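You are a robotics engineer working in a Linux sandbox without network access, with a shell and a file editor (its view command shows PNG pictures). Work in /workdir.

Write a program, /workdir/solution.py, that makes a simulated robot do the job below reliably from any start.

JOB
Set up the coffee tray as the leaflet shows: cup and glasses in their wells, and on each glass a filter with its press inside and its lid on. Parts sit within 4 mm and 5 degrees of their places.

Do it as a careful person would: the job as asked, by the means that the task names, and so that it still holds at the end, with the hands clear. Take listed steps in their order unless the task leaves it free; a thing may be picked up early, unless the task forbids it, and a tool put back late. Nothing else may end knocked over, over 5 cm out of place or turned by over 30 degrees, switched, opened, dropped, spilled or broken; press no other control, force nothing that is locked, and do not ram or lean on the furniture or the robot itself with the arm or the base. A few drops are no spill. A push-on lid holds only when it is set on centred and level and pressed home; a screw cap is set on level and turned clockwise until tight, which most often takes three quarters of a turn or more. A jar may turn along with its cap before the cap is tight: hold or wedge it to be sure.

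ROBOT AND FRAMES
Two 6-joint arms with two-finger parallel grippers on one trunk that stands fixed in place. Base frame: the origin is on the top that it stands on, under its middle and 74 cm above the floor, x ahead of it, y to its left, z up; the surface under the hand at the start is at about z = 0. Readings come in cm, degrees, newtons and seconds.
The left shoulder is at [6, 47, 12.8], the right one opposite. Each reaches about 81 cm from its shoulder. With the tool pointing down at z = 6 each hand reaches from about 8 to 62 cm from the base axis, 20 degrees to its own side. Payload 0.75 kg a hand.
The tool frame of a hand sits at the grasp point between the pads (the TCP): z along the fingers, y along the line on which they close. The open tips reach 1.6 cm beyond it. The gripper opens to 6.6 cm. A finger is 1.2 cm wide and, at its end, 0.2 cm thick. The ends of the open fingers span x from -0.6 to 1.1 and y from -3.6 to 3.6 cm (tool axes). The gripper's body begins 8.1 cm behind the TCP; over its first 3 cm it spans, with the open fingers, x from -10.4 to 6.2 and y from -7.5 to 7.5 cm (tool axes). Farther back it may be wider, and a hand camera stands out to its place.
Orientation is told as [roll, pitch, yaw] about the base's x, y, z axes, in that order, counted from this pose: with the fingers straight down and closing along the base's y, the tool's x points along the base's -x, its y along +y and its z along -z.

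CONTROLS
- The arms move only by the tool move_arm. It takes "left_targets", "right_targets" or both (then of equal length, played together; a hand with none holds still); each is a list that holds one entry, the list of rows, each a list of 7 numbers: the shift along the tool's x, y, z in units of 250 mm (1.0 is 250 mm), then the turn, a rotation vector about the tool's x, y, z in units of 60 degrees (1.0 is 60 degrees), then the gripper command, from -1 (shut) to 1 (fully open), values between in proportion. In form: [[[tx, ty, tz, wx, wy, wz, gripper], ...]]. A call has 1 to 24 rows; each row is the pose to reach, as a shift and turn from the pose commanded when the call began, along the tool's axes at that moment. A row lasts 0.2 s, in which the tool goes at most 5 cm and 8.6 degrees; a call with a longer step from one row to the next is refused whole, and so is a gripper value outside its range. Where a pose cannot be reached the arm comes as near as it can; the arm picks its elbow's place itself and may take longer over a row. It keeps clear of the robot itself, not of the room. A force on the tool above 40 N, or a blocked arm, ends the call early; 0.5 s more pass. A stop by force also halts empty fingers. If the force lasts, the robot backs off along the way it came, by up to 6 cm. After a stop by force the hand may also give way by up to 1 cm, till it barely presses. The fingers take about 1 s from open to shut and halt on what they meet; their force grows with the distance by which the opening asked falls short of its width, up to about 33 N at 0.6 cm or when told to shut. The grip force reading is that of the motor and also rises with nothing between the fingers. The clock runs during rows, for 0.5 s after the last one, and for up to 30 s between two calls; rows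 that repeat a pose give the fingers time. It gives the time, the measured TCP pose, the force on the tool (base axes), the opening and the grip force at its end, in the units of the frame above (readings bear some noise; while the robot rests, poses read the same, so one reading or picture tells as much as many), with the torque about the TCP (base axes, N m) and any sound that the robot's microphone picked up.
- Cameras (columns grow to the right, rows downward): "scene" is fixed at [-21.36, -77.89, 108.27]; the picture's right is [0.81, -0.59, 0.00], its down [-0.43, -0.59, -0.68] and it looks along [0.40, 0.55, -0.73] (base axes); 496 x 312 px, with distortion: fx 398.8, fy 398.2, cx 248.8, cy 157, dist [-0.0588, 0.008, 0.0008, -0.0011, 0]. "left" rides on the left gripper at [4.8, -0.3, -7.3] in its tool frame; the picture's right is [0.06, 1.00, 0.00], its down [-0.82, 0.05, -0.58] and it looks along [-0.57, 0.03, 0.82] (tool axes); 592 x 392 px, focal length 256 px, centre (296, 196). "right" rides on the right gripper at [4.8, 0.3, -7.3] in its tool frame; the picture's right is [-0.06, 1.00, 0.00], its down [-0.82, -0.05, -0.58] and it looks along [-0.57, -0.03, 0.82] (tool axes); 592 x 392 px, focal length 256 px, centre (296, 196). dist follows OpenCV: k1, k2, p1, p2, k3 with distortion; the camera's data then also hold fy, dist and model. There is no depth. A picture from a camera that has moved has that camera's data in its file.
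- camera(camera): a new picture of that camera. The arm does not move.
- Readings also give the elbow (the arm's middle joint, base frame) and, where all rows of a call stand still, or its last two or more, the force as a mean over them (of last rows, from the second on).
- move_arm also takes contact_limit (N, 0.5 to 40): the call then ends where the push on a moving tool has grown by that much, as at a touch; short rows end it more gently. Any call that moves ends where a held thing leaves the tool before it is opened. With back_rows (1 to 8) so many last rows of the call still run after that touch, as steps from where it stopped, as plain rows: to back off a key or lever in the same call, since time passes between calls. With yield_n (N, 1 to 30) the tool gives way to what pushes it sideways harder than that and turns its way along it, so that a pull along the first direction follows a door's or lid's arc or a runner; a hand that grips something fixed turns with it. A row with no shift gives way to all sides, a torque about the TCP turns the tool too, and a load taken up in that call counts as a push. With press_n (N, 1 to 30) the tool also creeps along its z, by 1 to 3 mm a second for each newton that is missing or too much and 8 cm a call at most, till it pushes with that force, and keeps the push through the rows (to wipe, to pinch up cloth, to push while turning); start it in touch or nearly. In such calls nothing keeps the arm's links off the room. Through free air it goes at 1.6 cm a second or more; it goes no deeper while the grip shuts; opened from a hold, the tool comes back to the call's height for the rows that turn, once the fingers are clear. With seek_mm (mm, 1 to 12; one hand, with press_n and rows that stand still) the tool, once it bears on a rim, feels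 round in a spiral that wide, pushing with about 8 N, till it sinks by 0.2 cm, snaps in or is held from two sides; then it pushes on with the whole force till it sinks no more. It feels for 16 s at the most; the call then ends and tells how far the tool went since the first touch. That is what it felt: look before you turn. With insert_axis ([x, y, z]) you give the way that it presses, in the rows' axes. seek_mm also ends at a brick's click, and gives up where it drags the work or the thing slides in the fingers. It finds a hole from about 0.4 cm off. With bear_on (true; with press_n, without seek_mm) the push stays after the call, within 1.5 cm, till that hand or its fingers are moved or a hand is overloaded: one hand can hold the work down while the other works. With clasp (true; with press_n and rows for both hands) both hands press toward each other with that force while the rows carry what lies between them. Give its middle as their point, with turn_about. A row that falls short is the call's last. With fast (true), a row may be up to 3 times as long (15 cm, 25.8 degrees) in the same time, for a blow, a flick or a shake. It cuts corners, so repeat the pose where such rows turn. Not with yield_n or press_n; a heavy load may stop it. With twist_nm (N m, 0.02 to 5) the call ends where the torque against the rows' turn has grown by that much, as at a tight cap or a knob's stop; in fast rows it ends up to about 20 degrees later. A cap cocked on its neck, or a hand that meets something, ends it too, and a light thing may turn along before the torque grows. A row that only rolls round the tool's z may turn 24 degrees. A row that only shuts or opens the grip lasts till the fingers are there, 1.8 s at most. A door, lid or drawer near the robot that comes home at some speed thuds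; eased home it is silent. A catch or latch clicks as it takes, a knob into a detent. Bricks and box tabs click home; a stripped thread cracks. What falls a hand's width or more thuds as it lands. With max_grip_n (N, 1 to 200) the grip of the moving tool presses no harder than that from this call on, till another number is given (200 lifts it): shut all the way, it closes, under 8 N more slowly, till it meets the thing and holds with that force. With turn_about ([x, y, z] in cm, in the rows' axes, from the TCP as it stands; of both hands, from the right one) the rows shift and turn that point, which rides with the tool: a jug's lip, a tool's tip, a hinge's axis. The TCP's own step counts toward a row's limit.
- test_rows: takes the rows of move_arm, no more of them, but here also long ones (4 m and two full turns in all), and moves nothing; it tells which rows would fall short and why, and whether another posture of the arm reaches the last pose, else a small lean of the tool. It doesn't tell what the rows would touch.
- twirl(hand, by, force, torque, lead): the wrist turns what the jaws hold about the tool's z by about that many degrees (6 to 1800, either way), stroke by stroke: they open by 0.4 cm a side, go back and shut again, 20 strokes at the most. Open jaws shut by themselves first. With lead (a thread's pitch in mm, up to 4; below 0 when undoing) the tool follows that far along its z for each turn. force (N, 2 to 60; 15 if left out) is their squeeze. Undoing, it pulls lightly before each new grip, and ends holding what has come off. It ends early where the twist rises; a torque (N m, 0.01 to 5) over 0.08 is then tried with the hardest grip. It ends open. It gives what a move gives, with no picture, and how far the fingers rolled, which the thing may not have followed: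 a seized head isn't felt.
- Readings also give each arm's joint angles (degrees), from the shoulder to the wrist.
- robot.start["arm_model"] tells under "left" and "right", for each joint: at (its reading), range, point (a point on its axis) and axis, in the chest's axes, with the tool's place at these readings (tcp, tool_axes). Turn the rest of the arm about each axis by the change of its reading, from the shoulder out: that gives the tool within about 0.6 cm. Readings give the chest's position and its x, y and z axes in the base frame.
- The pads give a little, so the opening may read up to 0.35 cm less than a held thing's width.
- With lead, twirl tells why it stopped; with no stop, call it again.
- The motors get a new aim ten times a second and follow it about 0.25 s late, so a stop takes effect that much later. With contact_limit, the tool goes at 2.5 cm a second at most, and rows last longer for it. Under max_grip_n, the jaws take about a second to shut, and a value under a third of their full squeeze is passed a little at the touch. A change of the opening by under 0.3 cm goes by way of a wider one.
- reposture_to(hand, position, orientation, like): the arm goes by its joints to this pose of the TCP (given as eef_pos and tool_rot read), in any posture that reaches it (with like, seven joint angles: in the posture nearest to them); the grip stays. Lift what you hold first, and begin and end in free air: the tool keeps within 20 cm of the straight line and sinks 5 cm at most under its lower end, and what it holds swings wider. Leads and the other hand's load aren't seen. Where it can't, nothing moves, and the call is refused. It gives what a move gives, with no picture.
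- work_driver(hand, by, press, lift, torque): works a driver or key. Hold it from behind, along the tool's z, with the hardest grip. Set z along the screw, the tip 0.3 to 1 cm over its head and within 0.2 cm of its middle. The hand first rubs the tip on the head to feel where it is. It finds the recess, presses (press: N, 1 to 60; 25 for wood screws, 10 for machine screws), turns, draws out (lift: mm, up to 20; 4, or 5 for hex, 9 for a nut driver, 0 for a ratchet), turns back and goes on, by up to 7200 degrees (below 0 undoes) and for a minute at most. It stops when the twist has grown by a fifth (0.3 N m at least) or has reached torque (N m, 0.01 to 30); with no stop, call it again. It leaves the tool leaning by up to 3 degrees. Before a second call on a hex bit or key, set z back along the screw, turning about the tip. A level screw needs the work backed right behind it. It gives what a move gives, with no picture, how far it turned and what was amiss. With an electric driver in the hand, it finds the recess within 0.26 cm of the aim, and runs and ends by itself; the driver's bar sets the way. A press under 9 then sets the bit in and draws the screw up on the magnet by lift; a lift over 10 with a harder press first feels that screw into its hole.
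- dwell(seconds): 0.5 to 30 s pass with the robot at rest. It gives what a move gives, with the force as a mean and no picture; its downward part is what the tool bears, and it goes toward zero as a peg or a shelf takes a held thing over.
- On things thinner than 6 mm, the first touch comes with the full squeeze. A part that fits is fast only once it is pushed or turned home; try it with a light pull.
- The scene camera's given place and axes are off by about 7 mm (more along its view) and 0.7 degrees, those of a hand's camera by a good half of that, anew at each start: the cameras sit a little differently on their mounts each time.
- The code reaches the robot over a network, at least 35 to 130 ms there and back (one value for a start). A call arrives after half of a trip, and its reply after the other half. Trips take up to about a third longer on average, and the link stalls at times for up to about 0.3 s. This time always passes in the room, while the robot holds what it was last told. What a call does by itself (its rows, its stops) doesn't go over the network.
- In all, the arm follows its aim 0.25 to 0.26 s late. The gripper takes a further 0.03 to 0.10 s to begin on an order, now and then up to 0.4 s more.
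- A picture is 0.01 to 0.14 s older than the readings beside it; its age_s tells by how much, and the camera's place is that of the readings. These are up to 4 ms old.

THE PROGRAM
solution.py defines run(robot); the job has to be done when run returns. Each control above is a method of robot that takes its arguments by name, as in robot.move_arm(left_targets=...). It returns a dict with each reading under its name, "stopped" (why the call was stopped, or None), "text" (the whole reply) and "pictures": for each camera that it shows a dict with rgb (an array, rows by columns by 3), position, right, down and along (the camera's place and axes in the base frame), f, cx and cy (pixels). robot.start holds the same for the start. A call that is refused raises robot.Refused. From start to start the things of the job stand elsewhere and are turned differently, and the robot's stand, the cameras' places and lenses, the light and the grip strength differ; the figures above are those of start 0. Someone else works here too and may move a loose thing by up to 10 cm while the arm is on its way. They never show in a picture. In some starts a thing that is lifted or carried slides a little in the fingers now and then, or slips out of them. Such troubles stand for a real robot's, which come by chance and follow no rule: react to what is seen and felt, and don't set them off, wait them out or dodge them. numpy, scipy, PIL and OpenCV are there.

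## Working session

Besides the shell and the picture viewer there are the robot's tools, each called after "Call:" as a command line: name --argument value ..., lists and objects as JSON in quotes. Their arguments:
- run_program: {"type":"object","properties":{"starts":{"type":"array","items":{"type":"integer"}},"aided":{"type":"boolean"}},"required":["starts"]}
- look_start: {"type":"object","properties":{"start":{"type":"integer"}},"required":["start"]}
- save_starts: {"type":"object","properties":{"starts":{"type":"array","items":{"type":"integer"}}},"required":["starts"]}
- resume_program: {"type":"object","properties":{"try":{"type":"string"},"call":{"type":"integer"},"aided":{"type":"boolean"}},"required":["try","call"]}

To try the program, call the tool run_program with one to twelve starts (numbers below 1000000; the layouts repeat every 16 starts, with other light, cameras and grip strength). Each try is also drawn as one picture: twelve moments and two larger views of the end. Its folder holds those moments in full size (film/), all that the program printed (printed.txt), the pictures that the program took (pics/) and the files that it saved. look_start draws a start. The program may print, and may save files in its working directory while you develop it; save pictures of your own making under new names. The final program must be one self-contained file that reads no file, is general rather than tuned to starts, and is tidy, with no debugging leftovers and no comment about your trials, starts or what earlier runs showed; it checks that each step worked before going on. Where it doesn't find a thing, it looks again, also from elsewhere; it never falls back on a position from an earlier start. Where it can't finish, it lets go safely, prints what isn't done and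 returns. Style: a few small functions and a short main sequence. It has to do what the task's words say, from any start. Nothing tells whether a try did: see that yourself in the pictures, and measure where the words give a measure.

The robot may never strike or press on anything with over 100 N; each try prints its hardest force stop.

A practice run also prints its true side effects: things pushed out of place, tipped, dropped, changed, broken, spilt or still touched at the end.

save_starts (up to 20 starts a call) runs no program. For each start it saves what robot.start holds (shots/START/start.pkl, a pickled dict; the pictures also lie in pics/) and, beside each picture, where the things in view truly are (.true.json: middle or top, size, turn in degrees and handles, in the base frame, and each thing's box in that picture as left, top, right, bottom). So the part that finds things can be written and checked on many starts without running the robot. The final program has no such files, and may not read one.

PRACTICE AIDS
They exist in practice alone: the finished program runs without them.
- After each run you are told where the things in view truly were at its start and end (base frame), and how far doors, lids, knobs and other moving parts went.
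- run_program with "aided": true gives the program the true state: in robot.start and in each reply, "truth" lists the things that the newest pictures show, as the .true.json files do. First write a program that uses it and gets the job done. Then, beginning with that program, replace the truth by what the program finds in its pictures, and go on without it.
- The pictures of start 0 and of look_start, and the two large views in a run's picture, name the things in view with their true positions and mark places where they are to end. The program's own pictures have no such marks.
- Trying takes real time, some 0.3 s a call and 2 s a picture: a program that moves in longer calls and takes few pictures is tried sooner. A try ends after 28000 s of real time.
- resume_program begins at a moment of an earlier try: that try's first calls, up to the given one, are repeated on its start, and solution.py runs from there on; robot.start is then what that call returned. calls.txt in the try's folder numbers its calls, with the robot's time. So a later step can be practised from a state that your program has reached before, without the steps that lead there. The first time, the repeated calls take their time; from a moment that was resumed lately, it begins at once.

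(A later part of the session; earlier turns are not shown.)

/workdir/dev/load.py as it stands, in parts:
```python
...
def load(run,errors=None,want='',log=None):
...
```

```bash
cd /workdir; cat src/c_parts.py src/d_tray.py
```

```text
# ---------------------------------------------------------------- the parts

METAL, DARK, GLAZE = (0, -0.6, 0), (0.35, 0, 0), (0, 0, -0.6)      # contrasts of edges
MILK, GLASS = (-0.6, 1.0, -2.2), (-0.2, -1.0, 0)
STEEL = ((-0.45, 0.2, 0.06), (1.0, 0.8, 0.3))                      # a range of colour, less the table's


class Solid:
    """A body of revolution, by its profile of (height, radius) from the foot up. One pair alone makes a disc."""

    def __init__(self, contrast, *profile):
        self.contrast, self.profile = contrast, np.array(profile, float)
        heights, radii = np.vstack([[profile[0][0], 0], profile, [profile[-1][0], 0]]).T
        slopes = np.arctan2(-np.diff(radii), np.diff(heights))
        rings = [ring(radius, height, contrast, count=int(16 + 12 * radius)) for height, radius in profile]
        self.edges = np.vstack(rings)
        self.slopes = np.repeat([slopes[:-1], slopes[1:]], list(map(len, rings)), axis=1)     # below and above each edge
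        levels = np.arange(heights[0] + 0.25, heights[-1] - 0.2, 0.5)
        self.walls = levels, np.interp(levels, *self.profile.T), slopes[np.searchsorted(self.profile[:, 0], levels)]

    def outline(self, eye):
        """Where the surface turns away from the eye: stretches of its edges, and lines up its walls."""
        away = eye - self.edges[:, :3]
        outward = np.sum(away * np.cross(self.edges[:, 3:6], UP), axis=1)
        below, above = np.cos(self.slopes) * outward + np.sin(self.slopes) * away[:, 2] > 0
        pieces = [self.edges[above & ~below], self.edges[below & ~above] * np.repeat([1, -1, 1], 3)]
        heights, radii, slopes = self.walls
        cosines = (radii - np.tan(slopes) * (eye[2] - heights)) / (np.hypot(*eye[:2]) + 1e-9)
        for side in (1, -1):
            angles = np.arctan2(eye[1], eye[0]) + side * np.arccos(np.clip(cosines, -1, 1))
            out = np.c_[np.cos(angles), np.sin(angles)]
            along = side * np.c_[-np.sin(slopes)[:, None] * out, np.cos(slopes)]
            pieces.append(np.c_[radii[:, None] * out, heights, along, np.tile(self.contrast, (len(out), 1))][np.abs(cosines) < 0.97])
        return np.vstack(pieces)


class Shape:
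    """A round part: its whole `body`, the `marks` that stand out when it is upright, and its `colours` as (radius,
    height, range). It is gripped at the height `hold`, where it is `width` wide."""

    def __init__(self, body, marks, colours, hold, width, shiny=False):
        self.body, self.colours, self.hold, self.width, self.profile = body, colours, hold, width, body.profile
        self.upright = marks if shiny else [body] + marks         # shiny walls mirror the table and show no edge
        self.fallen = [body] + [mark for mark in marks if mark.contrast != METAL]
        self.height, self.radius = self.profile.max(axis=0)
        self.hoops = np.array([ring(radius, height, METAL, count=16)[:, :3] for height, radius in self.profile])
        self.hull = np.vstack(self.hoops)

    def hide(self, view, pose):
        for pair in zip(self.hoops, self.hoops[1:]):
            view.hide(apply(pose, np.vstack(pair)), 3)

    def in_front(self, eye, outline):
        """The points of this outline that the part itself does not hide from the eye; all in its own frame."""
        rays = (eye - outline[:, :3]) / np.linalg.norm(eye - outline[:, :3], axis=1, keepdims=True)
        x, y, z = (outline[:, :3] + np.arange(0.3, 8, 0.25)[:, None, None] * rays).T
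        hidden = np.any(np.hypot(x, y) < np.interp(z, *self.profile.T, left=0, right=0) - 0.08, axis=1)
        return outline if self.body.contrast == GLASS else outline[~hidden]

    def outline(self, camera, pose):
        eye, solids = apply(np.linalg.inv(pose), camera[:3, 3]), self.upright if tilt(pose) < 20 else self.fallen
        return self.in_front(eye, np.vstack([solid.outline(eye) for solid in solids]))

    def fit(self, views, pose, spread, reaches):
        """The pose near this one that suits the views best; `spread` bounds its shift and its tilt about the grip."""
        def moved(x):
            return pose @ frame(self.hold * UP) @ nudge(np.r_[x, 0, 0, 0][:6]) @ frame(-self.hold * UP)
        x, cameras = np.zeros(len(spread)), [view.camera() for view in views]
        for reach in reaches:
            sights = [(view, camera, self.outline(camera, moved(x))) for view, camera in zip(views, cameras)]
            x = fit(lambda x: [(view, camera, placed(outline, moved(x))) for view, camera, outline in sights],
                    x, spread, [reach], 0 * x)[0]
        return moved(x)

    def clearness(self, view, pose):
        """From 0 to 1, how plainly the view shows the part's edges at this pose; 0 if most are out of sight."""
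        camera = view.camera()
        outline = placed(self.outline(camera, pose), pose)
        pixels, normals = trace(view, camera, outline)
        values, seen = view.sample(pixels[:, None] + np.array([[-1.3], [1.3]]) * normals[:, None],
                                   view.before_fingers(outline[:, :3], camera))
        rise, seen = np.clip(np.sum((values[:, 1] - values[:, 0]) * outline[:, 6:], axis=1) / 0.15, -1, 1), seen.all(axis=1)
        groups = [seen & np.all(outline[:, 6:] == contrast, axis=1) for contrast in np.unique(outline[:, 6:], axis=0)]
        scores = [max(rise[group].sum() / (group.sum() + 1), 0) for group in groups]
        return np.prod(scores) ** (1 / len(scores)) * (seen.mean() > 0.45)

    def coloured(self, view, pose):
        eye = apply(np.linalg.inv(pose), view.camera()[:3, 3])
        for radius, height, (low, high) in self.colours:
            points = self.in_front(eye, ring(radius, height, METAL, count=24))[:, :3]
            values, seen = view.sample(view.project(apply(pose, points))[None]) if len(points) else (None, np.False_)
            colour = np.median(values[seen], axis=0) - view.table_colour() if seen.any() else np.full(3, np.inf)
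            if not np.all((colour > low) & (colour < high)):
                return False
        return True

    def candidates(self, view, height):
        """Places at this height where the view shows rings like the part's."""
        step, camera = 0.2, view.camera()
        xs, ys = (value + np.arange(-28, 28, step) for value in camera[:2, 3] + camera[:2, 2] * (camera[2, 3] - height))
        offsets, score = np.meshgrid(*2 * [np.arange(-23, 24) * step]), 0
        widest = np.array([solid.profile[solid.profile[:, 1].argmax()] for solid in self.upright])
        for solid, (level, radius) in zip(self.upright, widest):
            values, seen = view.from_above(xs, ys, height + level)
            layer = cv2.GaussianBlur(values @ np.float32(solid.contrast), (0, 0), 0.7)
            slopes = [cv2.Sobel(layer, -1, *order) / 4 for order in ((1, 0), (0, 1))]
            weight = cv2.erode(seen.astype(np.uint8), np.ones((5, 5))) / np.hypot(np.hypot(*slopes), 0.08)
            band = np.exp(-((np.hypot(*offsets) - radius) / step) ** 2)
            for slope, offset in zip(slopes, offsets):
                score += cv2.filter2D(slope * weight, -1, band * offset / band.sum()) / widest[:, 1].sum()
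        peaks = np.argwhere((score >= cv2.dilate(score, np.ones((21, 21)))) & (score > 0.2))
        return [np.array([xs[i], ys[j], height]) for j, i in sorted(peaks, key=lambda peak: -score[tuple(peak)])[:4]]

    def spot(self, view, height=0.0):
        """The parts of this shape that stand at this height in the view, as (clearness, position)."""
        poses = [self.fit([view], frame(place), [1, 1, 0.25], (5, 3, 2)) for place in self.candidates(view, height)]
        found = [(self.clearness(view, pose), pose[:3, 3]) for pose in poses if self.coloured(view, pose)]
        return [(clearness, position) for clearness, position in found if clearness > 0.3]


SHAPES = {
    "cup": Shape(Solid(GLAZE, (0, 1.72), (0.85, 1.72), (1.1, 1.98), (1.5, 2.22), (2.1, 2.36), (3.0, 2.41), (4.3, 2.49)),
                 [Solid(DARK, (4.36, 2.21))],
                 [(1.2, 4.4, ((-2.0, 0.3, 0.3), (0.1, 1.0, 0.8)))], hold=2.8, width=4.85),
    "glass": Shape(Solid(GLASS, (0.1, 2.475), (7.75, 3.01)),
                   [Solid(MILK, (1.0, 2.2), (2.39, 2.29))],
                   [(1.2, 2.45, ((-0.1, 0.12, 0.06), (0.7, 0.48, 0.2)))], hold=5.3, width=5.65),
    "filter": Shape(Solid(METAL, (0, 2.4), (0.8, 2.4), (0.85, 4.15), (1.05, 4.15), (1.1, 2.57), (5.8, 2.57)),
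                    [Solid(DARK, (5.77, 2.37)), Solid(METAL, (1.0, 4.18))],
                    [(1.2, 5.8, ((-3.0, -0.2, -0.2), (-0.6, 0.8, 0.3))), (3.5, 1.05, STEEL)], hold=3.3, width=5.15, shiny=True),
    "press": Shape(Solid(METAL, (0, 2.24), (0.3, 2.24), (0.35, 0.33), (2.3, 0.33), (2.35, 0.58), (3.65, 0.58)),
                   [Solid(METAL, (0.23, 2.265)), Solid(METAL, (3.57, 0.57))],
                   [(1.4, 0.4, STEEL)], hold=2.85, width=1.15, shiny=True),
    "lid": Shape(Solid(METAL, (0, 2.95), (0.82, 2.95), (0.87, 2.35), (1.8, 1.9), (1.85, 0.6), (3.3, 0.7)),
                 [Solid(METAL, (0.83, 2.97)), Solid(DARK, (2.08, 0.63), (3.12, 0.72))],
                 [(0.25, 3.3, ((-3.0, 0.0, -0.1), (-0.1, 0.8, 0.3))), (1.4, 1.85, STEEL)], hold=2.5, width=1.45, shiny=True),
}
COUNTS = {"cup": 1, "glass": 2, "filter": 2, "press": 2, "lid": 2}      # in the leaflet's order


class Part:
    def __init__(self, kind, position):
        self.kind, self.shape, self.position, self.seat = kind, SHAPES[kind], np.array(position, float), None


def find_parts(views, known=()):
    """The parts on the table that the views agree on best, besides the known ones."""
    sightings = []
    for view in views:
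        for kind, shape in SHAPES.items():
            for clearness, position in shape.spot(view):
                distance = np.linalg.norm(view.camera()[:3, 3] - position)
                if distance < 52 and -5 < position[0] < 70 and abs(position[1]) < 62:
                    sightings.append((kind, position, clearness ** 3 * min(1, 35 / distance) ** 3))
    guesses = []
    for kind, position, _ in sightings:
        near = [(other, weight) for same, other, weight in sightings if same == kind and np.hypot(*(other - position)[:2]) < 2]
        places, weights = map(np.array, zip(*near))
        guesses.append((weights.sum(), Part(kind, weights @ places / weights.sum() * [1, 1, 0])))
    parts = list(known)
    for support, part in sorted(guesses, key=lambda guess: -guess[0]):
        apart = all(np.hypot(*(part.position - other.position)[:2]) > part.shape.radius + other.shape.radius for other in parts)
        if support > 0.12 and apart and sum(other.kind == part.kind for other in parts) < COUNTS[part.kind]:
            parts.append(part); part.support = support
    return parts


# ---------------------------------------------------------------- the tray, and calibrating the arms on it

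TRAY_HALF, TRAY_TOP = np.array([14.5, 7.0]), 1.6
WELLS = {"cup": [((0.0, -2.8), 1.82)], "glass": [((8.5, 1.0), 2.55), ((-8.5, 1.0), 2.55)]}
WELL = (0.5, 0, 0)
LEAFLET_HALF, LEAFLET_LEAN = 21.0, 27.0
ERROR_SPREAD = np.r_[1.5, 1.0, 1.0, 2.5, 1.5, 2.5, 0.3, 0.3, 0.7, 0.4, 0.4, 0.4]


def tray_outline():
    wells = [ring(radius, TRAY_TOP, WELL, centre) for kind in WELLS.values() for centre, radius in kind]
    sides = []
    for quarter in range(4):
        length, out = TRAY_HALF[quarter % 2] - 1.5, TRAY_HALF[1 - quarter % 2]
        for height in (TRAY_TOP, 0.0):
            side = line((-length, -out, height), (length, -out, height), (0.2, 0, 0.5), int(2.5 * length))
            sides.append(placed(side, frame(np.zeros(3), turn("z", 90 * quarter))))
    return np.vstack(wells + sides), np.repeat([False, True], [sum(map(len, wells)), sum(map(len, sides))])


TRAY_OUTLINE, TRAY_SIDES = tray_outline()


def tray_pose(tray):
    return frame([tray[0], tray[1], 0], turn("z", tray[2]))


def tray_edges(view, tray):
    """The tray's edges that show, in its own frame: a side that is turned to the camera stands out by its foot,
    one turned away by its upper edge."""
    eye = apply(np.linalg.inv(tray_pose(tray)), view.camera()[:3, 3])
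    towards = np.sum((eye - TRAY_OUTLINE[:, :3]) * np.cross(TRAY_OUTLINE[:, 3:6], UP), axis=1)
    return TRAY_OUTLINE[~TRAY_SIDES | np.where(TRAY_OUTLINE[:, 2] > 0, towards < 0, towards > 2)]


def fit_tray(views, tray, spread, near=None):
    """The tray's place and how much higher than expected it seems, by all its edges or by those round `near`."""
    sights = [(view, view.camera(), tray_edges(view, tray)) for view in views]
    if near is not None:
        sights = [(view, camera, edges[np.linalg.norm(apply(tray_pose(tray), edges[:, :3]) - near, axis=1) < 11])
                  for view, camera, edges in sights]
    return fit(lambda x: [(view, camera, placed(edges, lifted(tray_pose(x), x[3]))) for view, camera, edges in sights],
               np.r_[tray, 0], spread, WIDE)


def spot_box(views, height, shade, kernel, yaws):
    """The place (x, y, yaw) on the table where `kernel` best matches the views' mean `shade`; None if none does."""
    xs, ys = np.arange(0, 80, 0.5), np.arange(-50, 50, 0.5)
    votes, looks = 0, 0
    for view in views:
        values, seen = view.from_above(xs, ys, height)
        weight = seen / np.sum((np.dstack(np.meshgrid(xs, ys)) - view.camera()[:2, 3]) ** 2 + 200, axis=2) ** 2
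        votes += weight * np.clip(shade(values - view.table_colour()), 0, 1)
        looks += weight
    mean = np.where(looks > 0, votes / (looks + 1e-15) - 0.35, 0).astype(np.float32)
    offsets = np.dstack(np.meshgrid(*2 * [np.arange(-28, 28.1, 0.5)]))
    ahead, best = np.outer(np.abs(ys) < 32, xs < 70).astype(np.uint8), (0.25, None)
    for yaw in yaws:
        weights = kernel(offsets @ turn("z", yaw)[:2, :2])
        scores = cv2.filter2D(mean, -1, weights / weights[weights > 0].sum(), borderType=cv2.BORDER_REPLICATE)
        _, score, _, (i, j) = cv2.minMaxLoc(scores, ahead)
        if score > best[0]:
            best = (score, np.array([xs[i], ys[j], yaw]))
    return best[1]


def spot_tray(views):
    """The tray's rough middle and turn, by its red wood."""
    def kernel(points):
        beyond = (np.abs(points) - TRAY_HALF).max(axis=2)
        return (beyond < 0) - 0.7 * ((beyond > 0) & (beyond < 2.5))
    return spot_box(views, TRAY_TOP, lambda colour: -colour[..., GREEN] / 0.12 * (colour[..., LIGHT] < -0.15),
                    kernel, range(0, 180, 3))


def spot_leaflet(views):
    """The middle of the leaflet's front foot and the way it leans, by its white paper."""
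    def kernel(points):
        depth, aside = points[..., 0], np.abs(points[..., 1]) - LEAFLET_HALF
        return np.sign(depth) * (np.abs(depth) < 3) * (aside < 0) - 2.5 * (np.abs(depth - 1) < 2) * (aside > 0) * (aside < 3)
    return spot_box(views, 0, lambda colour: colour[..., GREY] / 0.25 * (colour[..., LIGHT] > -0.3), kernel, range(-40, 41, 2))


def finger_sights(views, errors):
    """The straight edges of the fingers, in the tool's frame."""
    def outline(view):
        return np.vstack([line(c[a] + 0.15 * (c[b] - c[a]), c[b] + 0.15 * (c[a] - c[b]), (side, 0, 0), count)
                          for side, c in zip((-1, 1), view.fingers()) for a, b, count in ((0, 1, 12), (1, 2, 6), (3, 4, 12))])
    return [(view, view.arm.mount @ nudge(errors[6:]), outline(view)) for view in views]


def find_fingers(arm, views):
    """How the camera really sits on the hand, by where it sees the fingers."""
    arm.errors = fit(lambda errors: finger_sights(views, errors), arm.errors, ERROR_SPREAD, (22, 14, 8, 4, 2, 2))[0]
    for view in views:
        view.hide_fingers()


def calibrate(arm, of_tray, of_fingers, tray, reaches):
    """Set the arm's errors so that they agree best with these views. Returns the tray and the share of edges that fit."""
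    def sights(x):
        return [(view, view.camera(x[3:]), placed(edges, tray_pose(x))) for view, edges in shown] + finger_sights(of_fingers, x[3:])
    shown = [(view, tray_edges(view, tray)) for view in of_tray]
    x, good, seen = fit(sights, np.r_[tray, arm.errors], np.r_[5, 5, 10, ERROR_SPREAD], reaches, np.r_[tray, np.zeros(12)])
    arm.errors = x[3:]
    return x[:3], good / max(seen, 1)
```

```bash
cd /workdir; cat src/e_room.py src/f_survey.py
```

```text
# ---------------------------------------------------------------- room to move

GRIP_POINT = np.array([0.3, 0.0, 1.2])        # where a part's axis passes between the fingertips
NESTING = {"cup": (0.8, 0.8), "glass": (0.8, 0.8), "filter": (7.1, 0.7), "press": (2.6, 3.2), "lid": (5.12, 0.7)}
RAIL = [[x, y, z] for x in (-3.5, 0, 3.5) for y in (-7.5, -4, 0, 4, 7.5) for z in (-8.1, -12)]
BRACKETS = [[x, y, z] for x, z in ((-10.4, -8.1), (-7, -8.1), (-10.4, -13), (7.5, -6.5), (7.5, -10)) for y in (-2.5, 2.5)]
WRIST = [[x, y, z] for x, y in ((-4, 0), (4, 0), (0, -4), (0, 4)) for z in (-16, -21)]
MARGIN = 2.2


def hand_points(gap):
    finger = np.array([[-0.1, 0, 1.6], [0.9, 0, 1.6], [-1, 1.2, -1], [1.4, 1.2, -1], [-2, 2.5, -4], [3, 3.5, -4]]) + [0, gap / 2, 0]
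    return np.vstack([finger, finger * [1, -1, 1], RAIL, BRACKETS, WRIST])


class Seat:
    """Where a part is to go: into a `well` of the tray, onto the part in the seat `under`, or to a `spot` on the table."""

    def __init__(self, kind, well=None, under=None, spot=None):
        self.kind, self.well, self.under, self.spot, self.part = kind, well, under, spot, None
        self.rise, self.depth = NESTING[kind] if spot is None else (0.0, 0.0)


class Table:
    """What is known of the things on the table."""

    def __init__(self, arms):
        self.arms, self.parts, self.tray, self.leaflet, self.failures = arms, [], None, None, []
        glasses = [Seat("glass", well=centre) for centre, _ in WELLS["glass"]]
        filters = [Seat("filter", under=glass) for glass in glasses]
        self.seats = [Seat("cup", well=WELLS["cup"][0][0])] + glasses + filters
        self.seats += [Seat(kind, under=under) for kind in ("press", "lid") for under in filters]

    def place_of(self, seat):
        if seat.spot is not None:
            return seat.spot
        base = seat.under.part.position if seat.under else apply(tray_pose(self.tray), [*seat.well, 0])
        return base + seat.rise * UP

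    def clearance(self, points, ignore=()):
        """The least distance from these points to the things on the table and to the robot's stands."""
        posts = [[0, 0, 4.6, 6], [-1, 0, 3, 60]] + [[*arm.shoulder[:2], 10.5, 8] for arm in self.arms]
        posts += [[*part.position[:2], radius, part.position[2] + height]
                  for part in self.parts if part not in ignore for height, radius in part.shape.profile[1:]]
        posts = np.array(posts)
        aside = np.hypot(points[:, :1] - posts[:, 0], points[:, 1:2] - posts[:, 1]) - posts[:, 2]
        gaps = [np.maximum(aside, points[:, 2:] - posts[:, 3]).min()]
        depth, along, height = apply(np.linalg.inv(tray_pose(self.leaflet)), points).T
        face = height * np.sin(np.radians(LEAFLET_LEAN)) - depth * np.cos(np.radians(LEAFLET_LEAN))
        return min(gaps + [np.maximum(np.abs(along) - LEAFLET_HALF, face).min()])

    def free_spots(self, part):
        """Seats on the bare table with room for the part, the nearest first."""
        spots = np.array([[x, y, 0.0] for x in range(12, 52, 4) for y in range(-40, 41, 4)])
        off_tray = (np.abs(apply(np.linalg.inv(tray_pose(self.tray)), spots)[:, :2]) - TRAY_HALF).max(axis=1)
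        spots = [spot for spot, gap in zip(spots, off_tray) if min(gap, self.clearance(spot[None], [part])) > part.shape.radius + 2.5]
        return [Seat(part.kind, spot=spot) for spot in sorted(spots, key=lambda spot: np.linalg.norm(spot - part.position))]

    def room(self, arm, poses, points, ignore=()):
        """The clearance of these points of the hand over these poses; far below zero where one is out of reach."""
        if not all(map(arm.can_reach, poses)):
            return -100
        return self.clearance(np.vstack([apply(pose, points) for pose in poses]), ignore)

    def route(self, arm, start, goal, points, ignore=()):
        """The stops of the lowest way from start to goal that keeps clear of things, and its clearance."""
        wanted = min(MARGIN, self.room(arm, [start, goal], points, ignore) - 0.3)
        best = (-np.inf, [goal])
        for height, limit in [(0, 99)] + [(height, limit) for limit in (99, 46, 36) for height in range(9, 31, 3)]:
            stops = [start] + [raised(arm, end, height, limit) for end in (start, goal)] + [goal]
            stops = [b for a, b in zip(stops, stops[1:]) if not np.allclose(a, b)] or [goal]
            poses = [pose for a, b in zip([start] + stops, stops) for pose in arm.arc(a, b)]
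            best = max(best, (self.room(arm, poses, points, ignore), stops), key=lambda way: way[0])
            if best[0] >= wanted:
                break
        return best[1], best[0]


def raised(arm, pose, height, limit):
    """The pose lifted to this height, and drawn in as far as `limit` and the arm's reach ask."""
    bearing, radius, level, twist, lean = arm.polar(pose)
    if height <= level and radius <= limit:
        return pose
    for radius in np.arange(min(radius, limit), 20, -1.5):
        if arm.can_reach(arm.station(bearing, radius + 0.5, max(height, level), twist, lean)):
            break
    return arm.station(bearing, radius, max(height, level), twist, lean)


def grasp_pose(arm, shape, position, twist, lean):
    return tool_pose(position + shape.hold * UP, arm.bearing(position) + twist, lean) @ frame(-GRIP_POINT)


def best_twist(table, arm, part, position, lean, depth):
    """How to turn the hand to hold the part at this position, and the cost of that; infinite if it cannot."""
    shape, best = part.shape, (np.inf, None)
    ignore = [other for other in table.parts if other is part or np.hypot(*(other.position - position)[:2]) < 1.5]
    above = max(depth, shape.height - shape.hold) + 1.2
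    for twist in (0, 15, -15, 30, -30, 50, -50, 70, -70):
        if abs(twist) / 15 >= best[0]:
            break
        pose = grasp_pose(arm, shape, position, twist, lean)
        poses = [pose, lifted(pose, above + 3), frame(arm.aside(pose)) @ lifted(pose, above)]
        room = table.room(arm, poses, hand_points(min(shape.width + 2, OPEN_GAP)), ignore)
        if room > 0.4:
            best = min(best, (abs(twist) / 15 + 4 * max(2 - room, 0) ** 2, twist))
    return best


Plan = namedtuple("Plan", "cost arm lean first_twist last_twist")


def plan_move(table, part, seat):
    """The best way to take the part to the seat in one go. Ways that have failed for this kind count as worse."""
    plans, position = [Plan(np.inf, None, 0, 0, 0)], table.place_of(seat)
    for arm in table.arms:
        for lean in (0, 8, 16, 24, 32):
            take, first = best_twist(table, arm, part, part.position, lean, part.seat.depth if part.seat else 0)
            if take < np.inf:
                put, last = best_twist(table, arm, part, position, lean, seat.depth)
                reach = np.hypot(*(position - arm.shoulder)[:2]) + np.hypot(*(position - part.position)[:2])
                failures = table.failures.count((part.kind, arm, lean))
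                plans.append(Plan(take + put + (lean / 16) ** 2 + reach / 40 + failures ** 2 / 5, arm, lean, first, last))
    return min(plans, key=lambda plan: plan.cost)


def next_stop(table, part, seat):
    """The seat itself, or a spot on the table where the part can be taken up again in a better way."""
    best = (plan_move(table, part, seat).cost, seat)
    if best[0] > 12:
        for stop in table.free_spots(part)[::3]:
            cost = plan_move(table, part, stop).cost + plan_move(table, Part(part.kind, stop.spot), seat).cost + 3
            best = min(best, (cost, stop), key=lambda way: way[0])
    return best[1]


# ---------------------------------------------------------------- looking the table over

SWEEP = [(0, 21), (30, 21), (60, 21), (90, 21), (80, 40), (60, 40), (40, 40), (20, 40), (0, 40)]     # bearing, radius
TRAY_STATIONS = [(6, 19, 0, 0), (4, 13, 65, 0), (10, 12, 0, 18), (4, 13, -65, 0), (9, 17, 0, -14)]   # back, height, twist, lean


def home(arm):
    return arm.station(0, 24, 29)


def sweep(arm, shift=0):
    """Pictures of the arm's side of the table, from high up."""
    views = []
    for bearing, radius in SWEEP:
        arm.travel(arm.station(arm.sign * (bearing - shift), radius + shift / 5, 28, 0, -12 if radius < 30 else 0))
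        views.append(arm.look())
    return views


def study_tray(arm, tray):
    """Close pictures of the tray with the wrist in different postures."""
    bearing, radius, *_ = arm.polar(tray_pose(tray))
    views = []
    arm.travel(arm.station(bearing, 40, 24))
    for back, height, twist, lean in TRAY_STATIONS:
        poses = [arm.station(bearing, r, height, twist, lean) for r in np.arange(radius - back, 20, -1)]
        arm.travel(next(filter(arm.can_reach, poses)))
        views.append(arm.look())
    arm.travel(arm.station(bearing, 38, 24), home(arm))
    return views


def set_up_arm(arm):
    """Calibrate the arm on its own fingers and on the tray. Returns its pictures and where it sees the tray."""
    for shift in (0, 10, -10):
        views = sweep(arm, shift)
        find_fingers(arm, views)
        rough, errors, guesses = spot_tray(views), arm.errors, []
        if rough is not None:
            close = study_tray(arm, rough)
            for flip in (0, 180):
                arm.errors = errors
                tray, _ = calibrate(arm, close[:1], views[::3], rough + [0, 0, flip], (24, 20, 16, 12, 8, 5, 3))
                tray, share = calibrate(arm, close, views[::3], tray, (16, 10, 6, 4, 2, 2))
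                guesses.append((share, tray, arm.errors))
            share, tray, arm.errors = max(guesses, key=lambda guess: guess[0])
            if share > 0.65:
                for view in views + close:
                    view.hide_fingers()
                return views + close, tray
            arm.errors = errors
    raise Setback("the tray was not found")


def align_arms(arms, trays):
    """Turn the arms' zero bearings so that both see the tray in the same place, and return that place."""
    def seen(turns):
        return np.array([[*(arm.shoulder + turn("z", by) @ (tray * [1, 1, 0] - arm.shoulder))[:2], tray[2] + by]
                         for arm, tray, by in zip(arms, trays, turns)])
    turns = least_squares(lambda turns: np.r_[wrap(np.subtract(*seen(turns))) * [1, 1, 0.5], 0.1 * turns], [0, 0]).x
    for arm, by in zip(arms, turns):
        arm.errors[0] += arm.sign * by
    first, second = seen(turns)
    return first + wrap(second - first) / 2


def first_look(table):
    for arm in table.arms:
        arm.travel(home(arm))
    views, trays = zip(*map(set_up_arm, table.arms))
    table.tray, views = align_arms(table.arms, trays), sum(views, [])
    table.leaflet, table.parts = spot_leaflet(views), find_parts(views)


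def look_again(table, shift):
    """Find the tray and the loose parts anew."""
    views = []
    for arm in table.arms:
        views += sweep(arm, shift)
        arm.travel(home(arm))
    rough = spot_tray(views)
    guesses = [table.tray] if rough is None else [table.tray, np.r_[rough[:2], table.tray[2] + wrap(2 * (rough[2] - table.tray[2])) / 2]]
    table.tray = max((fit_tray(views, guess, [2, 2, 5, 0.1]) for guess in guesses), key=lambda result: result[1])[0][:3]
    seated = [seat.part for seat in table.seats if seat.part]
    for part in seated:
        part.position = table.place_of(part.seat)
        for view in views:
            part.shape.hide(view, frame(part.position))
    table.parts = find_parts(views, seated)
    note('again', table.tray, [(p.kind, np.round(p.position[:2], 1).tolist(), round(float(p.support), 1)) for p in table.parts if not p.seat])
```

```bash
cd /workdir; cat src/g_handle.py src/h_main.py src/rec.py
```

```text
# ---------------------------------------------------------------- measuring from close by

def pin_part(part, view):
    """Measure the place of a part that is about where it is expected."""
    pose = part.shape.fit([view], frame(part.position), [1, 1, 0.25], WIDE)
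    clearness = part.shape.clearness(view, pose)
    note('  pin', part.kind, pose[:3, 3] - part.position, clearness)
    if clearness < 0.25:
        raise Setback(f"the {part.kind} is not where it was")
    part.position = pose[:3, 3]


def pin_seat(table, seat, view):
    """Measure where the part in this seat has to stand."""
    if seat.under:
        pin_part(seat.under.part, view)
    if not seat.well:
        return table.place_of(seat)
    for part in table.parts:
        if part.seat:
            part.shape.hide(view, frame(part.position))
    found, good, seen = fit_tray([view], table.tray, [1, 1, 2, 0.2], table.place_of(seat))
    note('  tray', found - np.r_[table.tray, 0], good, seen)
    if good < max(20, 0.5 * seen):
        raise Setback("the tray is not where it was")
    table.tray = found[:3]
    return table.place_of(seat) + found[3] * UP


def brim(seat, camera, position):
    """The edges round a seat that is at this position."""
    base = frame(position - seat.rise * UP)
    if seat.under:
        return placed(seat.under.part.shape.outline(camera, base), base)
    return placed(ring(WELLS[seat.kind][0][1], TRAY_TOP, WELL) if seat.well else np.empty((0, 9)), base)


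def refine_seat(seat, position, view):
    """The seat's position, put right by what shows of its brim round the part in the fingers."""
    camera = view.camera()
    edges = brim(seat, camera, position)
    shift, good, seen = fit(lambda shift: [(view, camera, placed(edges, frame(shift)))], np.zeros(3), [0.2, 0.2, 0.1], (6, 3, 2, 2))
    note('  refine', shift, good, seen)
    return position + shift * (good >= 8)


def pin_load(arm):
    """Measure how the part lies in the fingers. Returns the view, with the part hidden."""
    view, shape = arm.look(), arm.load.shape
    pose = shape.fit([view], arm.pose @ arm.held, [0.5, 0.1, 0.5, 1, 5], WIDE)
    note('  held', six_of(np.linalg.inv(view.tool() @ arm.held) @ pose), shape.clearness(view, pose), arm.gap)
    arm.held = np.linalg.inv(arm.pose) @ pose
    shape.hide(view, pose)
    return view


# ---------------------------------------------------------------- picking and placing

def outer_points(arm):
    """Points on the hand and on what it holds, in the tool's frame."""
    return np.vstack([hand_points(arm.gap)] + ([apply(arm.held, arm.load.shape.hull)] if arm.load else []))


def go(table, arm, goal):
    stops, room = table.route(arm, arm.pose, goal, outer_points(arm), [arm.load])
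    if room < 1.5: note('  room', room)
    arm.travel(*stops)


def line_up(arm, goal, measure, point, tolerance):
    """Swoop until this point of the hand stands within the tolerance of its goal; `measure` looks and gives the goal
    anew. A small miss is partly chance, so only a part of it is made good. Returns the miss that is left."""
    for attempt in range(8):
        arm.swoop(goal)
        goal = measure()
        miss = apply(arm.pose, point) - apply(goal, point)
        note('  over', attempt, miss)
        if np.hypot(*miss[:2]) < tolerance + 0.008 * attempt and abs(miss[2]) < 0.35:
            break
        if np.hypot(*miss[:2]) < 0.2:
            goal = goal @ nudge(0.4 * six_of(np.linalg.inv(goal) @ arm.pose))
    return miss


def close_on(arm, part, pose):
    """Shut the fingers on the part, which has this pose."""
    arm.held = np.linalg.inv(arm.pose) @ pose
    arm.held[1, 3] = 0
    arm.grip(0)
    if abs(arm.gap - part.shape.width) > 0.5:
        raise Setback(f"the fingers did not close on the {part.kind}")
    if part.seat:
        part.seat.part, part.seat = None, None
    arm.load = part


def pick(table, part, plan):
    arm, shape = plan.arm, part.shape
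    above, depth = shape.height - shape.hold + 1.2, part.seat.depth if part.seat else 0

    def grasp(height):
        return lifted(grasp_pose(arm, shape, part.position, plan.first_twist, plan.lean), height)

    def measure():
        pin_part(part, arm.look())
        return grasp(above)
    go(table, arm, grasp(above + 3))
    arm.robot.tag = 'hover ' + part.kind
    near = [position for _, position in shape.spot(arm.look(), part.position[2]) if np.linalg.norm(position - part.position) < 1.8]
    if not near:
        raise Setback(f"the {part.kind} is not where it was")
    part.position, arm.gap_asked = near[0], min(shape.width + 2, OPEN_GAP)
    arm.robot.tag = 'ready ' + part.kind
    line_up(arm, grasp(above), measure, GRIP_POINT, 0.13)
    arm.robot.tag = 'around ' + part.kind
    for _ in range(3):
        arm.rise((grasp(0) - arm.pose)[2, 3], pace=0.5)
        measure()
        miss = apply(arm.pose, GRIP_POINT) - apply(grasp(0), GRIP_POINT)
        note('  miss', miss)
        if miss[2] < 0.2:
            break
    if np.linalg.norm(miss) > 0.45:
        raise Setback(f"the fingers did not get round the {part.kind}")
    close_on(arm, part, frame(part.position, turn("z", arm.bearing(part.position) + plan.first_twist)))
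    arm.rise(depth + 4.5)


def peek_pose(table, arm, goal, seat, view):
    """A pose beside the goal from which the camera sees the seat past the part that this view shows in the fingers."""
    position = table.place_of(seat)

    def worth(pose):
        camera = pose @ np.linalg.inv(view.tool()) @ view.camera()
        points = np.vstack([position, brim(seat, camera, position)[:, :3]])
        in_sight = view.sample(view.project(points, camera)[None])[1].mean()
        detour = np.linalg.norm((pose - goal)[:3, 3]) + 0.2 * np.linalg.norm((pose - arm.pose)[:3, 3])
        return min(MARGIN, table.room(arm, [pose], outer_points(arm), [arm.load])) + 3 * in_sight - 0.04 * detour
    return max((frame(side * goal[:3, 1] - back * heading(arm.bearing(position))) @ lifted(goal, seat.depth + height)
                for height in (3, 6, 9, 12) for back in (0.8, 4, 8) for side in (8, -8, 11, -11)), key=worth)


def lower(table, arm, seat, twist):
    """Bring the part in the fingers down into the seat; tells whether it has got there."""
    part, hover = arm.load, seat.depth + 0.5

    def goal(height):
        return frame(part.position + height * UP, turn("z", arm.bearing(part.position) + twist)) @ np.linalg.inv(arm.held)

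    def measure():
        part.position = refine_seat(seat, expected, pin_load(arm))
        return goal(hover)
    arm.robot.tag = 'lifted ' + part.kind
    part.position, view = table.place_of(seat), pin_load(arm)
    go(table, arm, peek_pose(table, arm, goal(0), seat, view))
    arm.robot.tag = 'peek ' + part.kind
    part.position = expected = pin_seat(table, seat, pin_load(arm))
    go(table, arm, goal(hover + 2.5))
    arm.swoop(goal(hover + 1))
    arm.robot.tag = 'over ' + part.kind
    miss = line_up(arm, goal(hover), measure, arm.held[:3, 3], 0.04 if seat.spot is None else 0.4)
    arm.rise(-hover - miss[2] - 0.1, pace=0.3)
    arm.robot.tag = 'down ' + part.kind
    pin_load(arm)
    miss = (arm.pose @ arm.held)[:3, 3] - part.position
    note('  down', miss, tilt(arm.pose @ arm.held))
    if np.hypot(*miss[:2]) < 0.3 and abs(miss[2]) < 0.3:
        return True
    arm.rise(seat.depth + 3)
    return False


def let_go(arm):
    part, arm.load = arm.load, None
    arm.grip(min(arm.gap + 1.5, OPEN_GAP))
    arm.rise(part.shape.height - part.shape.hold + 4.5)
    arm.grip(OPEN_GAP)


def place(table, arm, seat, twist):
    part = arm.load
    if not any(lower(table, arm, seat, twist) for _ in range(3)):
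        raise Setback(f"the {part.kind} did not go into its place")
    if seat.spot is None:
        part.seat, seat.part = seat, part
    let_go(arm)
    arm.robot.tag = 'after ' + part.kind
    view = arm.look()
    pose = part.shape.fit([view], frame(part.position), [0.5, 0.5, 0.25, 3, 3], WIDE[2:])
    note('  after', pose[:3, 3] - part.position, tilt(pose), part.shape.clearness(view, pose), part.shape.coloured(view, pose))
    if part.kind != 'press':
        pin_part(part, view)


def set_aside(table, arm):
    """Put what the hand holds on a free spot of the table."""
    part, lean = arm.load, arm.polar(arm.pose)[4]
    part.position = (arm.pose @ arm.held)[:3, 3]
    for stop in table.free_spots(part):
        cost, twist = best_twist(table, arm, part, stop.spot, lean, 0)
        if cost < 1:
            return place(table, arm, stop, twist)


def withdraw(table):
    """Empty the hands and bring them home."""
    for arm in table.arms:
        if arm.load:
            set_aside(table, arm)
        if np.linalg.norm((arm.pose - home(arm))[:3, 3]) > 4:
            arm.grip(max(arm.gap_asked, min(arm.gap + 1.0, OPEN_GAP)))
            if arm.can_reach(lifted(arm.pose, 4)):
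                arm.rise(4)
            arm.gap_asked = OPEN_GAP
            go(table, arm, home(arm))


# ---------------------------------------------------------------- the job

def choose(table, kind):
    """The part of this kind to move next and its seat, paired so that all of them get there most easily."""
    seats = [seat for seat in table.seats if seat.kind == kind and not seat.part]
    parts = [part for part in table.parts if part.kind == kind and not part.seat]
    if len(parts) < len(seats):
        raise Setback(f"a {kind} was not found")
    order = min(parts, parts[::-1], key=lambda order: sum(min(plan_move(table, *pair).cost, 30) for pair in zip(order, seats)))
    return order[0], seats[0]


def move_next(table, kind):
    part, seat = choose(table, kind)
    stop = next_stop(table, part, seat)
    plan = plan_move(table, part, stop)
    if plan.arm is None:
        raise Setback(f"the {kind} is out of reach")
    note(kind, plan.arm.side, plan.lean, plan.first_twist, plan.last_twist, plan.cost, stop.spot)
    for arm in table.arms:
        if arm is not plan.arm and np.linalg.norm((arm.pose - home(arm))[:3, 3]) > 4:
            go(table, arm, home(arm))
    try:
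        pick(table, part, plan)
        place(table, plan.arm, stop, plan.last_twist)
    except Setback:
        table.failures.append((kind, plan.arm, plan.lean))
        raise


def body(robot):
    table = Table([Arm(robot, side) for side in ("left", "right")])
    robot.tag = 'survey'
    first_look(table)
    robot.state = [arm.errors for arm in table.arms]
    for kind in COUNTS:
        setbacks = 0
        while any(seat.kind == kind and not seat.part for seat in table.seats):
            try:
                move_next(table, kind)
            except Setback as setback:
                note('SETBACK', setback); print(kind, setback)
                setbacks += 1
                withdraw(table)
                if setbacks > 2:
                    return
                robot.tag = 'again'
                look_again(table, (0, 10, -10)[setbacks % 3])
    withdraw(table)


import pickle, traceback
class Recorder:
    def __init__(self, robot):
        self._r = robot; self.start = robot.start; self.Refused = robot.Refused; self.log = [('start', {}, robot.start)]; self.tag = ''; self.state = None
        self.truth = robot.start.get('truth')
    def __getattr__(self, name):
        f = getattr(self._r, name)
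        def call(**kw):
            o = f(**kw); self.log.append((name, dict(kw, tag=self.tag, state=self.state), o)); self.truth = o.get('truth', self.truth); return o
        return call
    def dump(self):
        pickle.dump(self.log, open('log.pkl', 'wb'))
NOTES = []
def note(*a): NOTES.append('%d ' % len(REC.log) + ' '.join(str(np.round(x, 2) if isinstance(x, (float, np.ndarray)) else x) for x in a))
def run(robot):
    global REC
    np.set_printoptions(suppress=True, linewidth=200)
    REC = robot = Recorder(robot)
    try: body(robot)
    except Exception: note(traceback.format_exc()); print(traceback.format_exc()[-300:])
    finally: robot.dump(); open('notes.txt', 'w').write('\n'.join(NOTES))
```

```bash
cd /workdir; ls runs | tail -30; cat dev/rl.py dev/load.py dev/ev.py dev/tr.py; grep -n "SETBACK\|again" runs/015_start8/notes.txt; ls runs/015_start8
```

```text
009_start5
009_start6
009_start7
009_start8
011_start1
011_start7
012_start0
012_start1
012_start2
012_start3
012_start4
012_start5
012_start6
012_start8
013_start1
013_start2
013_start3
013_start4
013_start5
013_start6
015_start10
015_start11
015_start12
015_start13
015_start14
015_start15
015_start3
015_start4
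015_start8
015_start9
exec(open('/workdir/dev/load.py').read())
KIND={'coffee glass':'glass','coffee filter':'filter','filter press':'press','filter lid':'lid','green tea cup':'cup'}
def runlog(run,want=''):
    log=pickle.load(open(run+'/log.pkl','rb'))
    st=[l[1]['state'] for l in log if l[1].get('state') is not None]
    arms,views=load(run,dict(zip(('left','right'),st[-1])) if st else None,want,log)
    return log,arms,views
def crop(v,s=1.6): return cv2.resize(v.rgb[0:250,140:452],None,fx=s,fy=s,interpolation=cv2.INTER_CUBIC)
import sys,pickle,types,glob,time
for f in sorted(glob.glob('/workdir/src/[a-g]_*.py')): exec(compile(open(f).read(),f,'exec'))
np.set_printoptions(precision=2,suppress=True,linewidth=170,sign=' ')
RUNS=sorted(glob.glob('/workdir/runs/006_*')+glob.glob('/workdir/runs/009_*'),key=lambda r:int(r.split('start')[1]))
def load(run,errors=None,want='',log=None):
    log=log or pickle.load(open(run+'/log.pkl','rb')); rb=types.SimpleNamespace(start=log[0][2])
    arms={s:Arm(rb,s) for s in ('left','right')}; views=[]
    if errors is not None:
        for s in arms: arms[s].errors=errors[s]
    for i,(name,kw,o) in enumerate(log[1:]):
        if name=='move_arm':
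            for a in arms.values(): a.read(o)
        if name=='camera' and want in kw['tag']:
            v=View(arms[kw['camera']],o['pictures'][kw['camera']]); v.tag=kw['tag']; v.truth=o.get('truth'); v.call=i+1; v.rgb=o['pictures'][kw['camera']]['rgb']; views.append(v)
    return arms,views
def truth(views,name):
    out={}
    for v in views:
        for t in v.truth:
            if t['name']==name: out[tuple(t['centre'])]=t
    return list(out.values())
def grid(ims,n):
    ims=list(ims)
    while len(ims)%n: ims.append(0*ims[0])
    return np.vstack([np.hstack(ims[i:i+n]) for i in range(0,len(ims),n)])
def show(ims,n,scale=1,flip=True):
    ims=[np.ascontiguousarray(i[::-1,::-1] if flip else i) for i in ims]
    cv2.imwrite('/workdir/v.png',cv2.resize(grid(ims,n),None,fx=scale,fy=scale,interpolation=cv2.INTER_AREA if scale<1 else cv2.INTER_CUBIC)[:,:,::-1])
"""judge aided runs from the last truth of every thing"""
import sys,glob,pickle,numpy as np
Z={'green tea cup':.8,'coffee glass':.8,'coffee filter':7.9,'filter press':10.5,'filter lid':13.05}
C={'green tea cup':3.0,'coffee glass':4.7,'coffee filter':10.8,'filter press':12.4,'filter lid':14.7}
def judge(run):
    log=pickle.load(open(run+'/log.pkl','rb')); notes=open(run+'/notes.txt').read().split('\n'); seen={}
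    T=[t for l in log if l[0]=='camera' for t in l[2].get('truth',[])]
    tr=[t for t in T if t['name']=='coffee tray']
    if not tr: return 'unaided'
    tr=tr[-1]; a=np.radians(tr['yaw']); R=np.array([[np.cos(a),-np.sin(a)],[np.sin(a),np.cos(a)]]); W=[tr['centre'][:2]+R@w for w in ((8.5,1),(-8.5,1),(0,-2.8))]
    for t in T:
        if t['name'] in Z and abs(t['centre'][2]-C[t['name']])<1.2:
            d=[np.hypot(*(w-t['centre'][:2])) for w in W]; k=int(np.argmin(d))
            if d[k]<1.5: seen[k,list(Z).index(t['name'])]=(d[k],t['centre'][2]-C[t['name']],t['tilt'])
    return '%d '%len(seen)+' '.join('%s%.1f%s'%('cgfpl'[k[1]],10*v[0],'' if abs(v[1])<.16 and v[2]<2 else '(dz%.1f t%d)'%v[1:]) for k,v in sorted(seen.items()))+' | '+'; '.join(n.replace('SETBACK the','') for n in notes if 'SETBACK' in n or 'Error' in n)[:150]
for pat in sys.argv[1:]:
    for r in sorted(glob.glob('/workdir/runs/%s_*'%pat),key=lambda r:int(r.split('start')[1])): print(r.split('start')[-1],judge(r))
exec(open('/workdir/dev/rl.py').read())
def trace_run(run,a,b,name):
    log=pickle.load(open(run+'/log.pkl','rb'))
    for i,(n,kw,o) in list(enumerate(log))[a:b]:
        if n=='move_arm':
            s='left' if 'left_targets' in kw else 'right'; r=np.array(kw[s+'_targets'][0])
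            print(i,'%.1f'%o['time'],s[0],len(r),'cmd',r[-1,:3]*25,'tcp',np.array(o[s+'_eef_pos']),'gap',o[s+'_finger_gap'],'grip',o[s+'_grasp_force'],'F',o[s+'_force'],o['stopped'] or '',[(k,v) for k,v in o.items() if 'sound' in k or 'out of' in k] or '')
        else: print(i,kw['tag'],[(t['centre'],t['tilt'],t['foot_top_z'][0]) for t in o['truth'] if name in t['name']])
if __name__=='__main__': trace_run('runs/'+sys.argv[1],int(sys.argv[2]),int(sys.argv[3]),sys.argv[4])
210:292 SETBACK the press did not go into its place
219:346 again [ 31.82   4.85 265.93] [('lid', [47.1, -26.6], 2.6), ('press', [32.0, -16.0], 1.6), ('lid', [11.9, 34.6], 1.5), ('press', [36.6, 29.3], 1.4)]
294:444 SETBACK the lid slipped out of the fingers
295:485 again [ 31.84   4.82 265.74] []
296:485 SETBACK a lid was not found
297:523 again [ 31.84   4.84 265.9 ] []
298:523 SETBACK a lid was not found
calls.txt
film
film.png
log.pkl
notes.txt
pics
printed.txt
solution.py
```

View /workdir/start0/pics/000_scene.png

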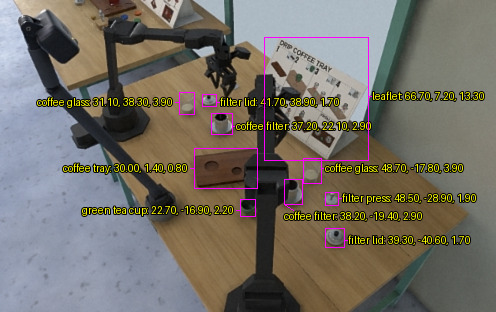

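```bash
cd /workdir; tail -32 runs/015_start8/notes.txt; python3 dev/tr.py 015_start8 432 450 lid | cut -c1-260; python3 - <<'E'
import pickle
log=pickle.load(open('runs/015_start8/log.pkl','rb'))
last=None
for i,(n,kw,o) in enumerate(log):
    if n=='camera' and i>440:
        t=[(t['centre'],t['tilt']) for t in o['truth'] if 'lid' in t['name']]
        if t!=last: print(i,kw['tag'],kw['camera'],t)
        last=t
E
```

```text
414   refine [-0.14 -0.05 -0.01] 36 36
414   over 0 [0.13 0.07 0.15]
416   held [ 0.    0.   -0.    0.02 -0.05 -0.  ] 0.71 1.35
416   refine [-0.14 -0.04 -0.01] 35 35
416   over 1 [-0.02  0.16  0.14]
418   held [-0.    0.    0.    0.04  0.01  0.  ] 0.71 1.35
418   refine [-0.14 -0.05 -0.01] 35 35
418   over 2 [ 0.01  0.02 -0.1 ]
420   held [-0.   -0.    0.01 -0.1  -0.01 -0.  ] 0.64 1.35
420   down [-0.06  0.1  -0.16] 0.18
424   after [-0.04  0.14 -0.15] 0.4 0.79 True
424   pin lid [-0.05  0.14 -0.13] 0.8
424 lid left 0 0 0 8.68 None
430   pin lid [ 0.03 -0.03 -0.04] 0.87
430   over 0 [ 0.03 -0.09  0.2 ]
432   pin lid [ 0.   -0.01 -0.05] 0.85
432   miss [ 0.03 -0.06 -0.05]
435   held [ 0.38 -0.01 -0.13 -0.1  -2.2  -0.  ] 0.42 1.35
435   room 1.31
437   held [-0.03  0.02 -0.26  0.07 -2.78 -0.  ] 0.8 1.35
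437   pin filter [-0.12 -0.12  0.05] 0.86
441   held [-0.02 -0.02 -0.31 -0.22 -1.1  -0.  ] 0.51 1.35
441   refine [0.05 0.07 0.01] 33 34
441   over 0 [ 0.05 -0.01 -0.24]
443   held [ 0.12 -0.   -0.24  0.01 -1.69 -0.  ] 0.62 1.35
443   refine [0.04 0.06 0.01] 34 34
443   over 1 [ 0.01 -0.13 -0.32]
444 SETBACK the lid slipped out of the fingers
485 again [ 31.84   4.82 265.74] []
485 SETBACK a lid was not found
523 again [ 31.84   4.84 265.9 ] []
523 SETBACK a lid was not found432 623.6 l 3 cmd [-0. -0.  0.] tcp [ 12.46  34.04   3.64] gap 1.35 grip 27.1 F [0.1, 0.3, 4.4]  
433 625.4 l 6 cmd [-0.03  0.3  -4.52] tcp [ 12.44  34.49   7.72] gap 1.35 grip 26.9 F [0.0, -0.7, -3.5]  
434 lifted lid [([11.9, 34.9, 5.7], 9, 3.5), ([31.2, -4.0, 14.7], 0, 13.0)]
435 628.6 l 12 cmd [-30.32   1.28 -15.66] tcp [ 23.97   6.5   23.85] gap 1.35 grip 27.0 F [-2.7, 6.5, -3.8]  
436 peek lid [([23.7, 7.0, 21.6], 6, 19.5), ([31.2, -4.0, 14.7], 0, 13.0)]
437 630.6 l 6 cmd [-0.72 10.61  3.46] tcp [ 32.88  11.95  21.23] gap 1.35 grip 27.2 F [-0.2, -0.4, 2.9]  
438 633.0 l 9 cmd [ 0.03  0.3   1.86] tcp [ 33.23  12.37  19.35] gap 1.35 grip 27.1 F [0.6, -1.2, 2.0]  
439 635.5 l 9 cmd [-0.07 -0.2   0.95] tcp [ 33.19  12.3   18.46] gap 1.35 grip 27.2 F [0.0, -1.4, 3.1]  
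440 over lid [([32.8, 12.9, 15.7], 2, 13.9), ([31.2, -4.0, 14.7], 0, 13.0)]
441 638.0 l 9 cmd [-0.02 -0.02 -0.14] tcp [ 33.09  12.23  18.62] gap 1.35 grip 27.6 F [0.1, -0.9, 2.7]  
442 over lid [([32.7, 12.8, 15.9], 2, 14.1), ([31.2, -4.0, 14.7], 0, 13.0)]
443 641.0 l 9 cmd [-0.03  0.05 -0.17] tcp [ 33.14  12.3   18.71] gap 0.0 grip 21.6 F [-2.3, 3.3, -2.2] stopped in row 9 (left hand): the held thing left the tool; the commanded pose is now the measured one 
444 642.4 l 3 cmd [-0.  0.  0.] tcp [ 33.19  12.16  18.64] gap 0.99 grip 0.1 F [2.6, -4.4, 1.5]  
445 644.2 l 6 cmd [ 0.42  0.18 -3.97] tcp [ 33.08  12.35  22.73] gap 0.99 grip 0.1 F [-4.6, 7.0, -3.4]  
446 647.9 l 15 cmd [30.15 18.42 -2.26] tcp [ 30.64  47.03  28.89] gap 6.6 grip 0.1 F [3.6, 0.3, 1.9]  
447 649.5 l 5 cmd [ 1.81  4.    0.98] tcp [ 28.6   51.04  27.97] gap 6.6 grip 0.0 F [-3.2, -0.7, -3.2]  
448 again [([32.8, 12.9, 14.7], 0, 13.0), ([31.2, -4.0, 14.7], 0, 13.0)]
449 651.6 l 7 cmd [  2.1 -11.8  -0.1] tcp [ 28.07  39.28  28.  ] gap 6.6 grip 0.1 F [-2.9, 1.1, -3.0]  
442 over lid left [([32.7, 12.8, 15.9], 2), ([31.2, -4.0, 14.7], 0)]
448 again left [([32.8, 12.9, 14.7], 0), ([31.2, -4.0, 14.7], 0)]
```

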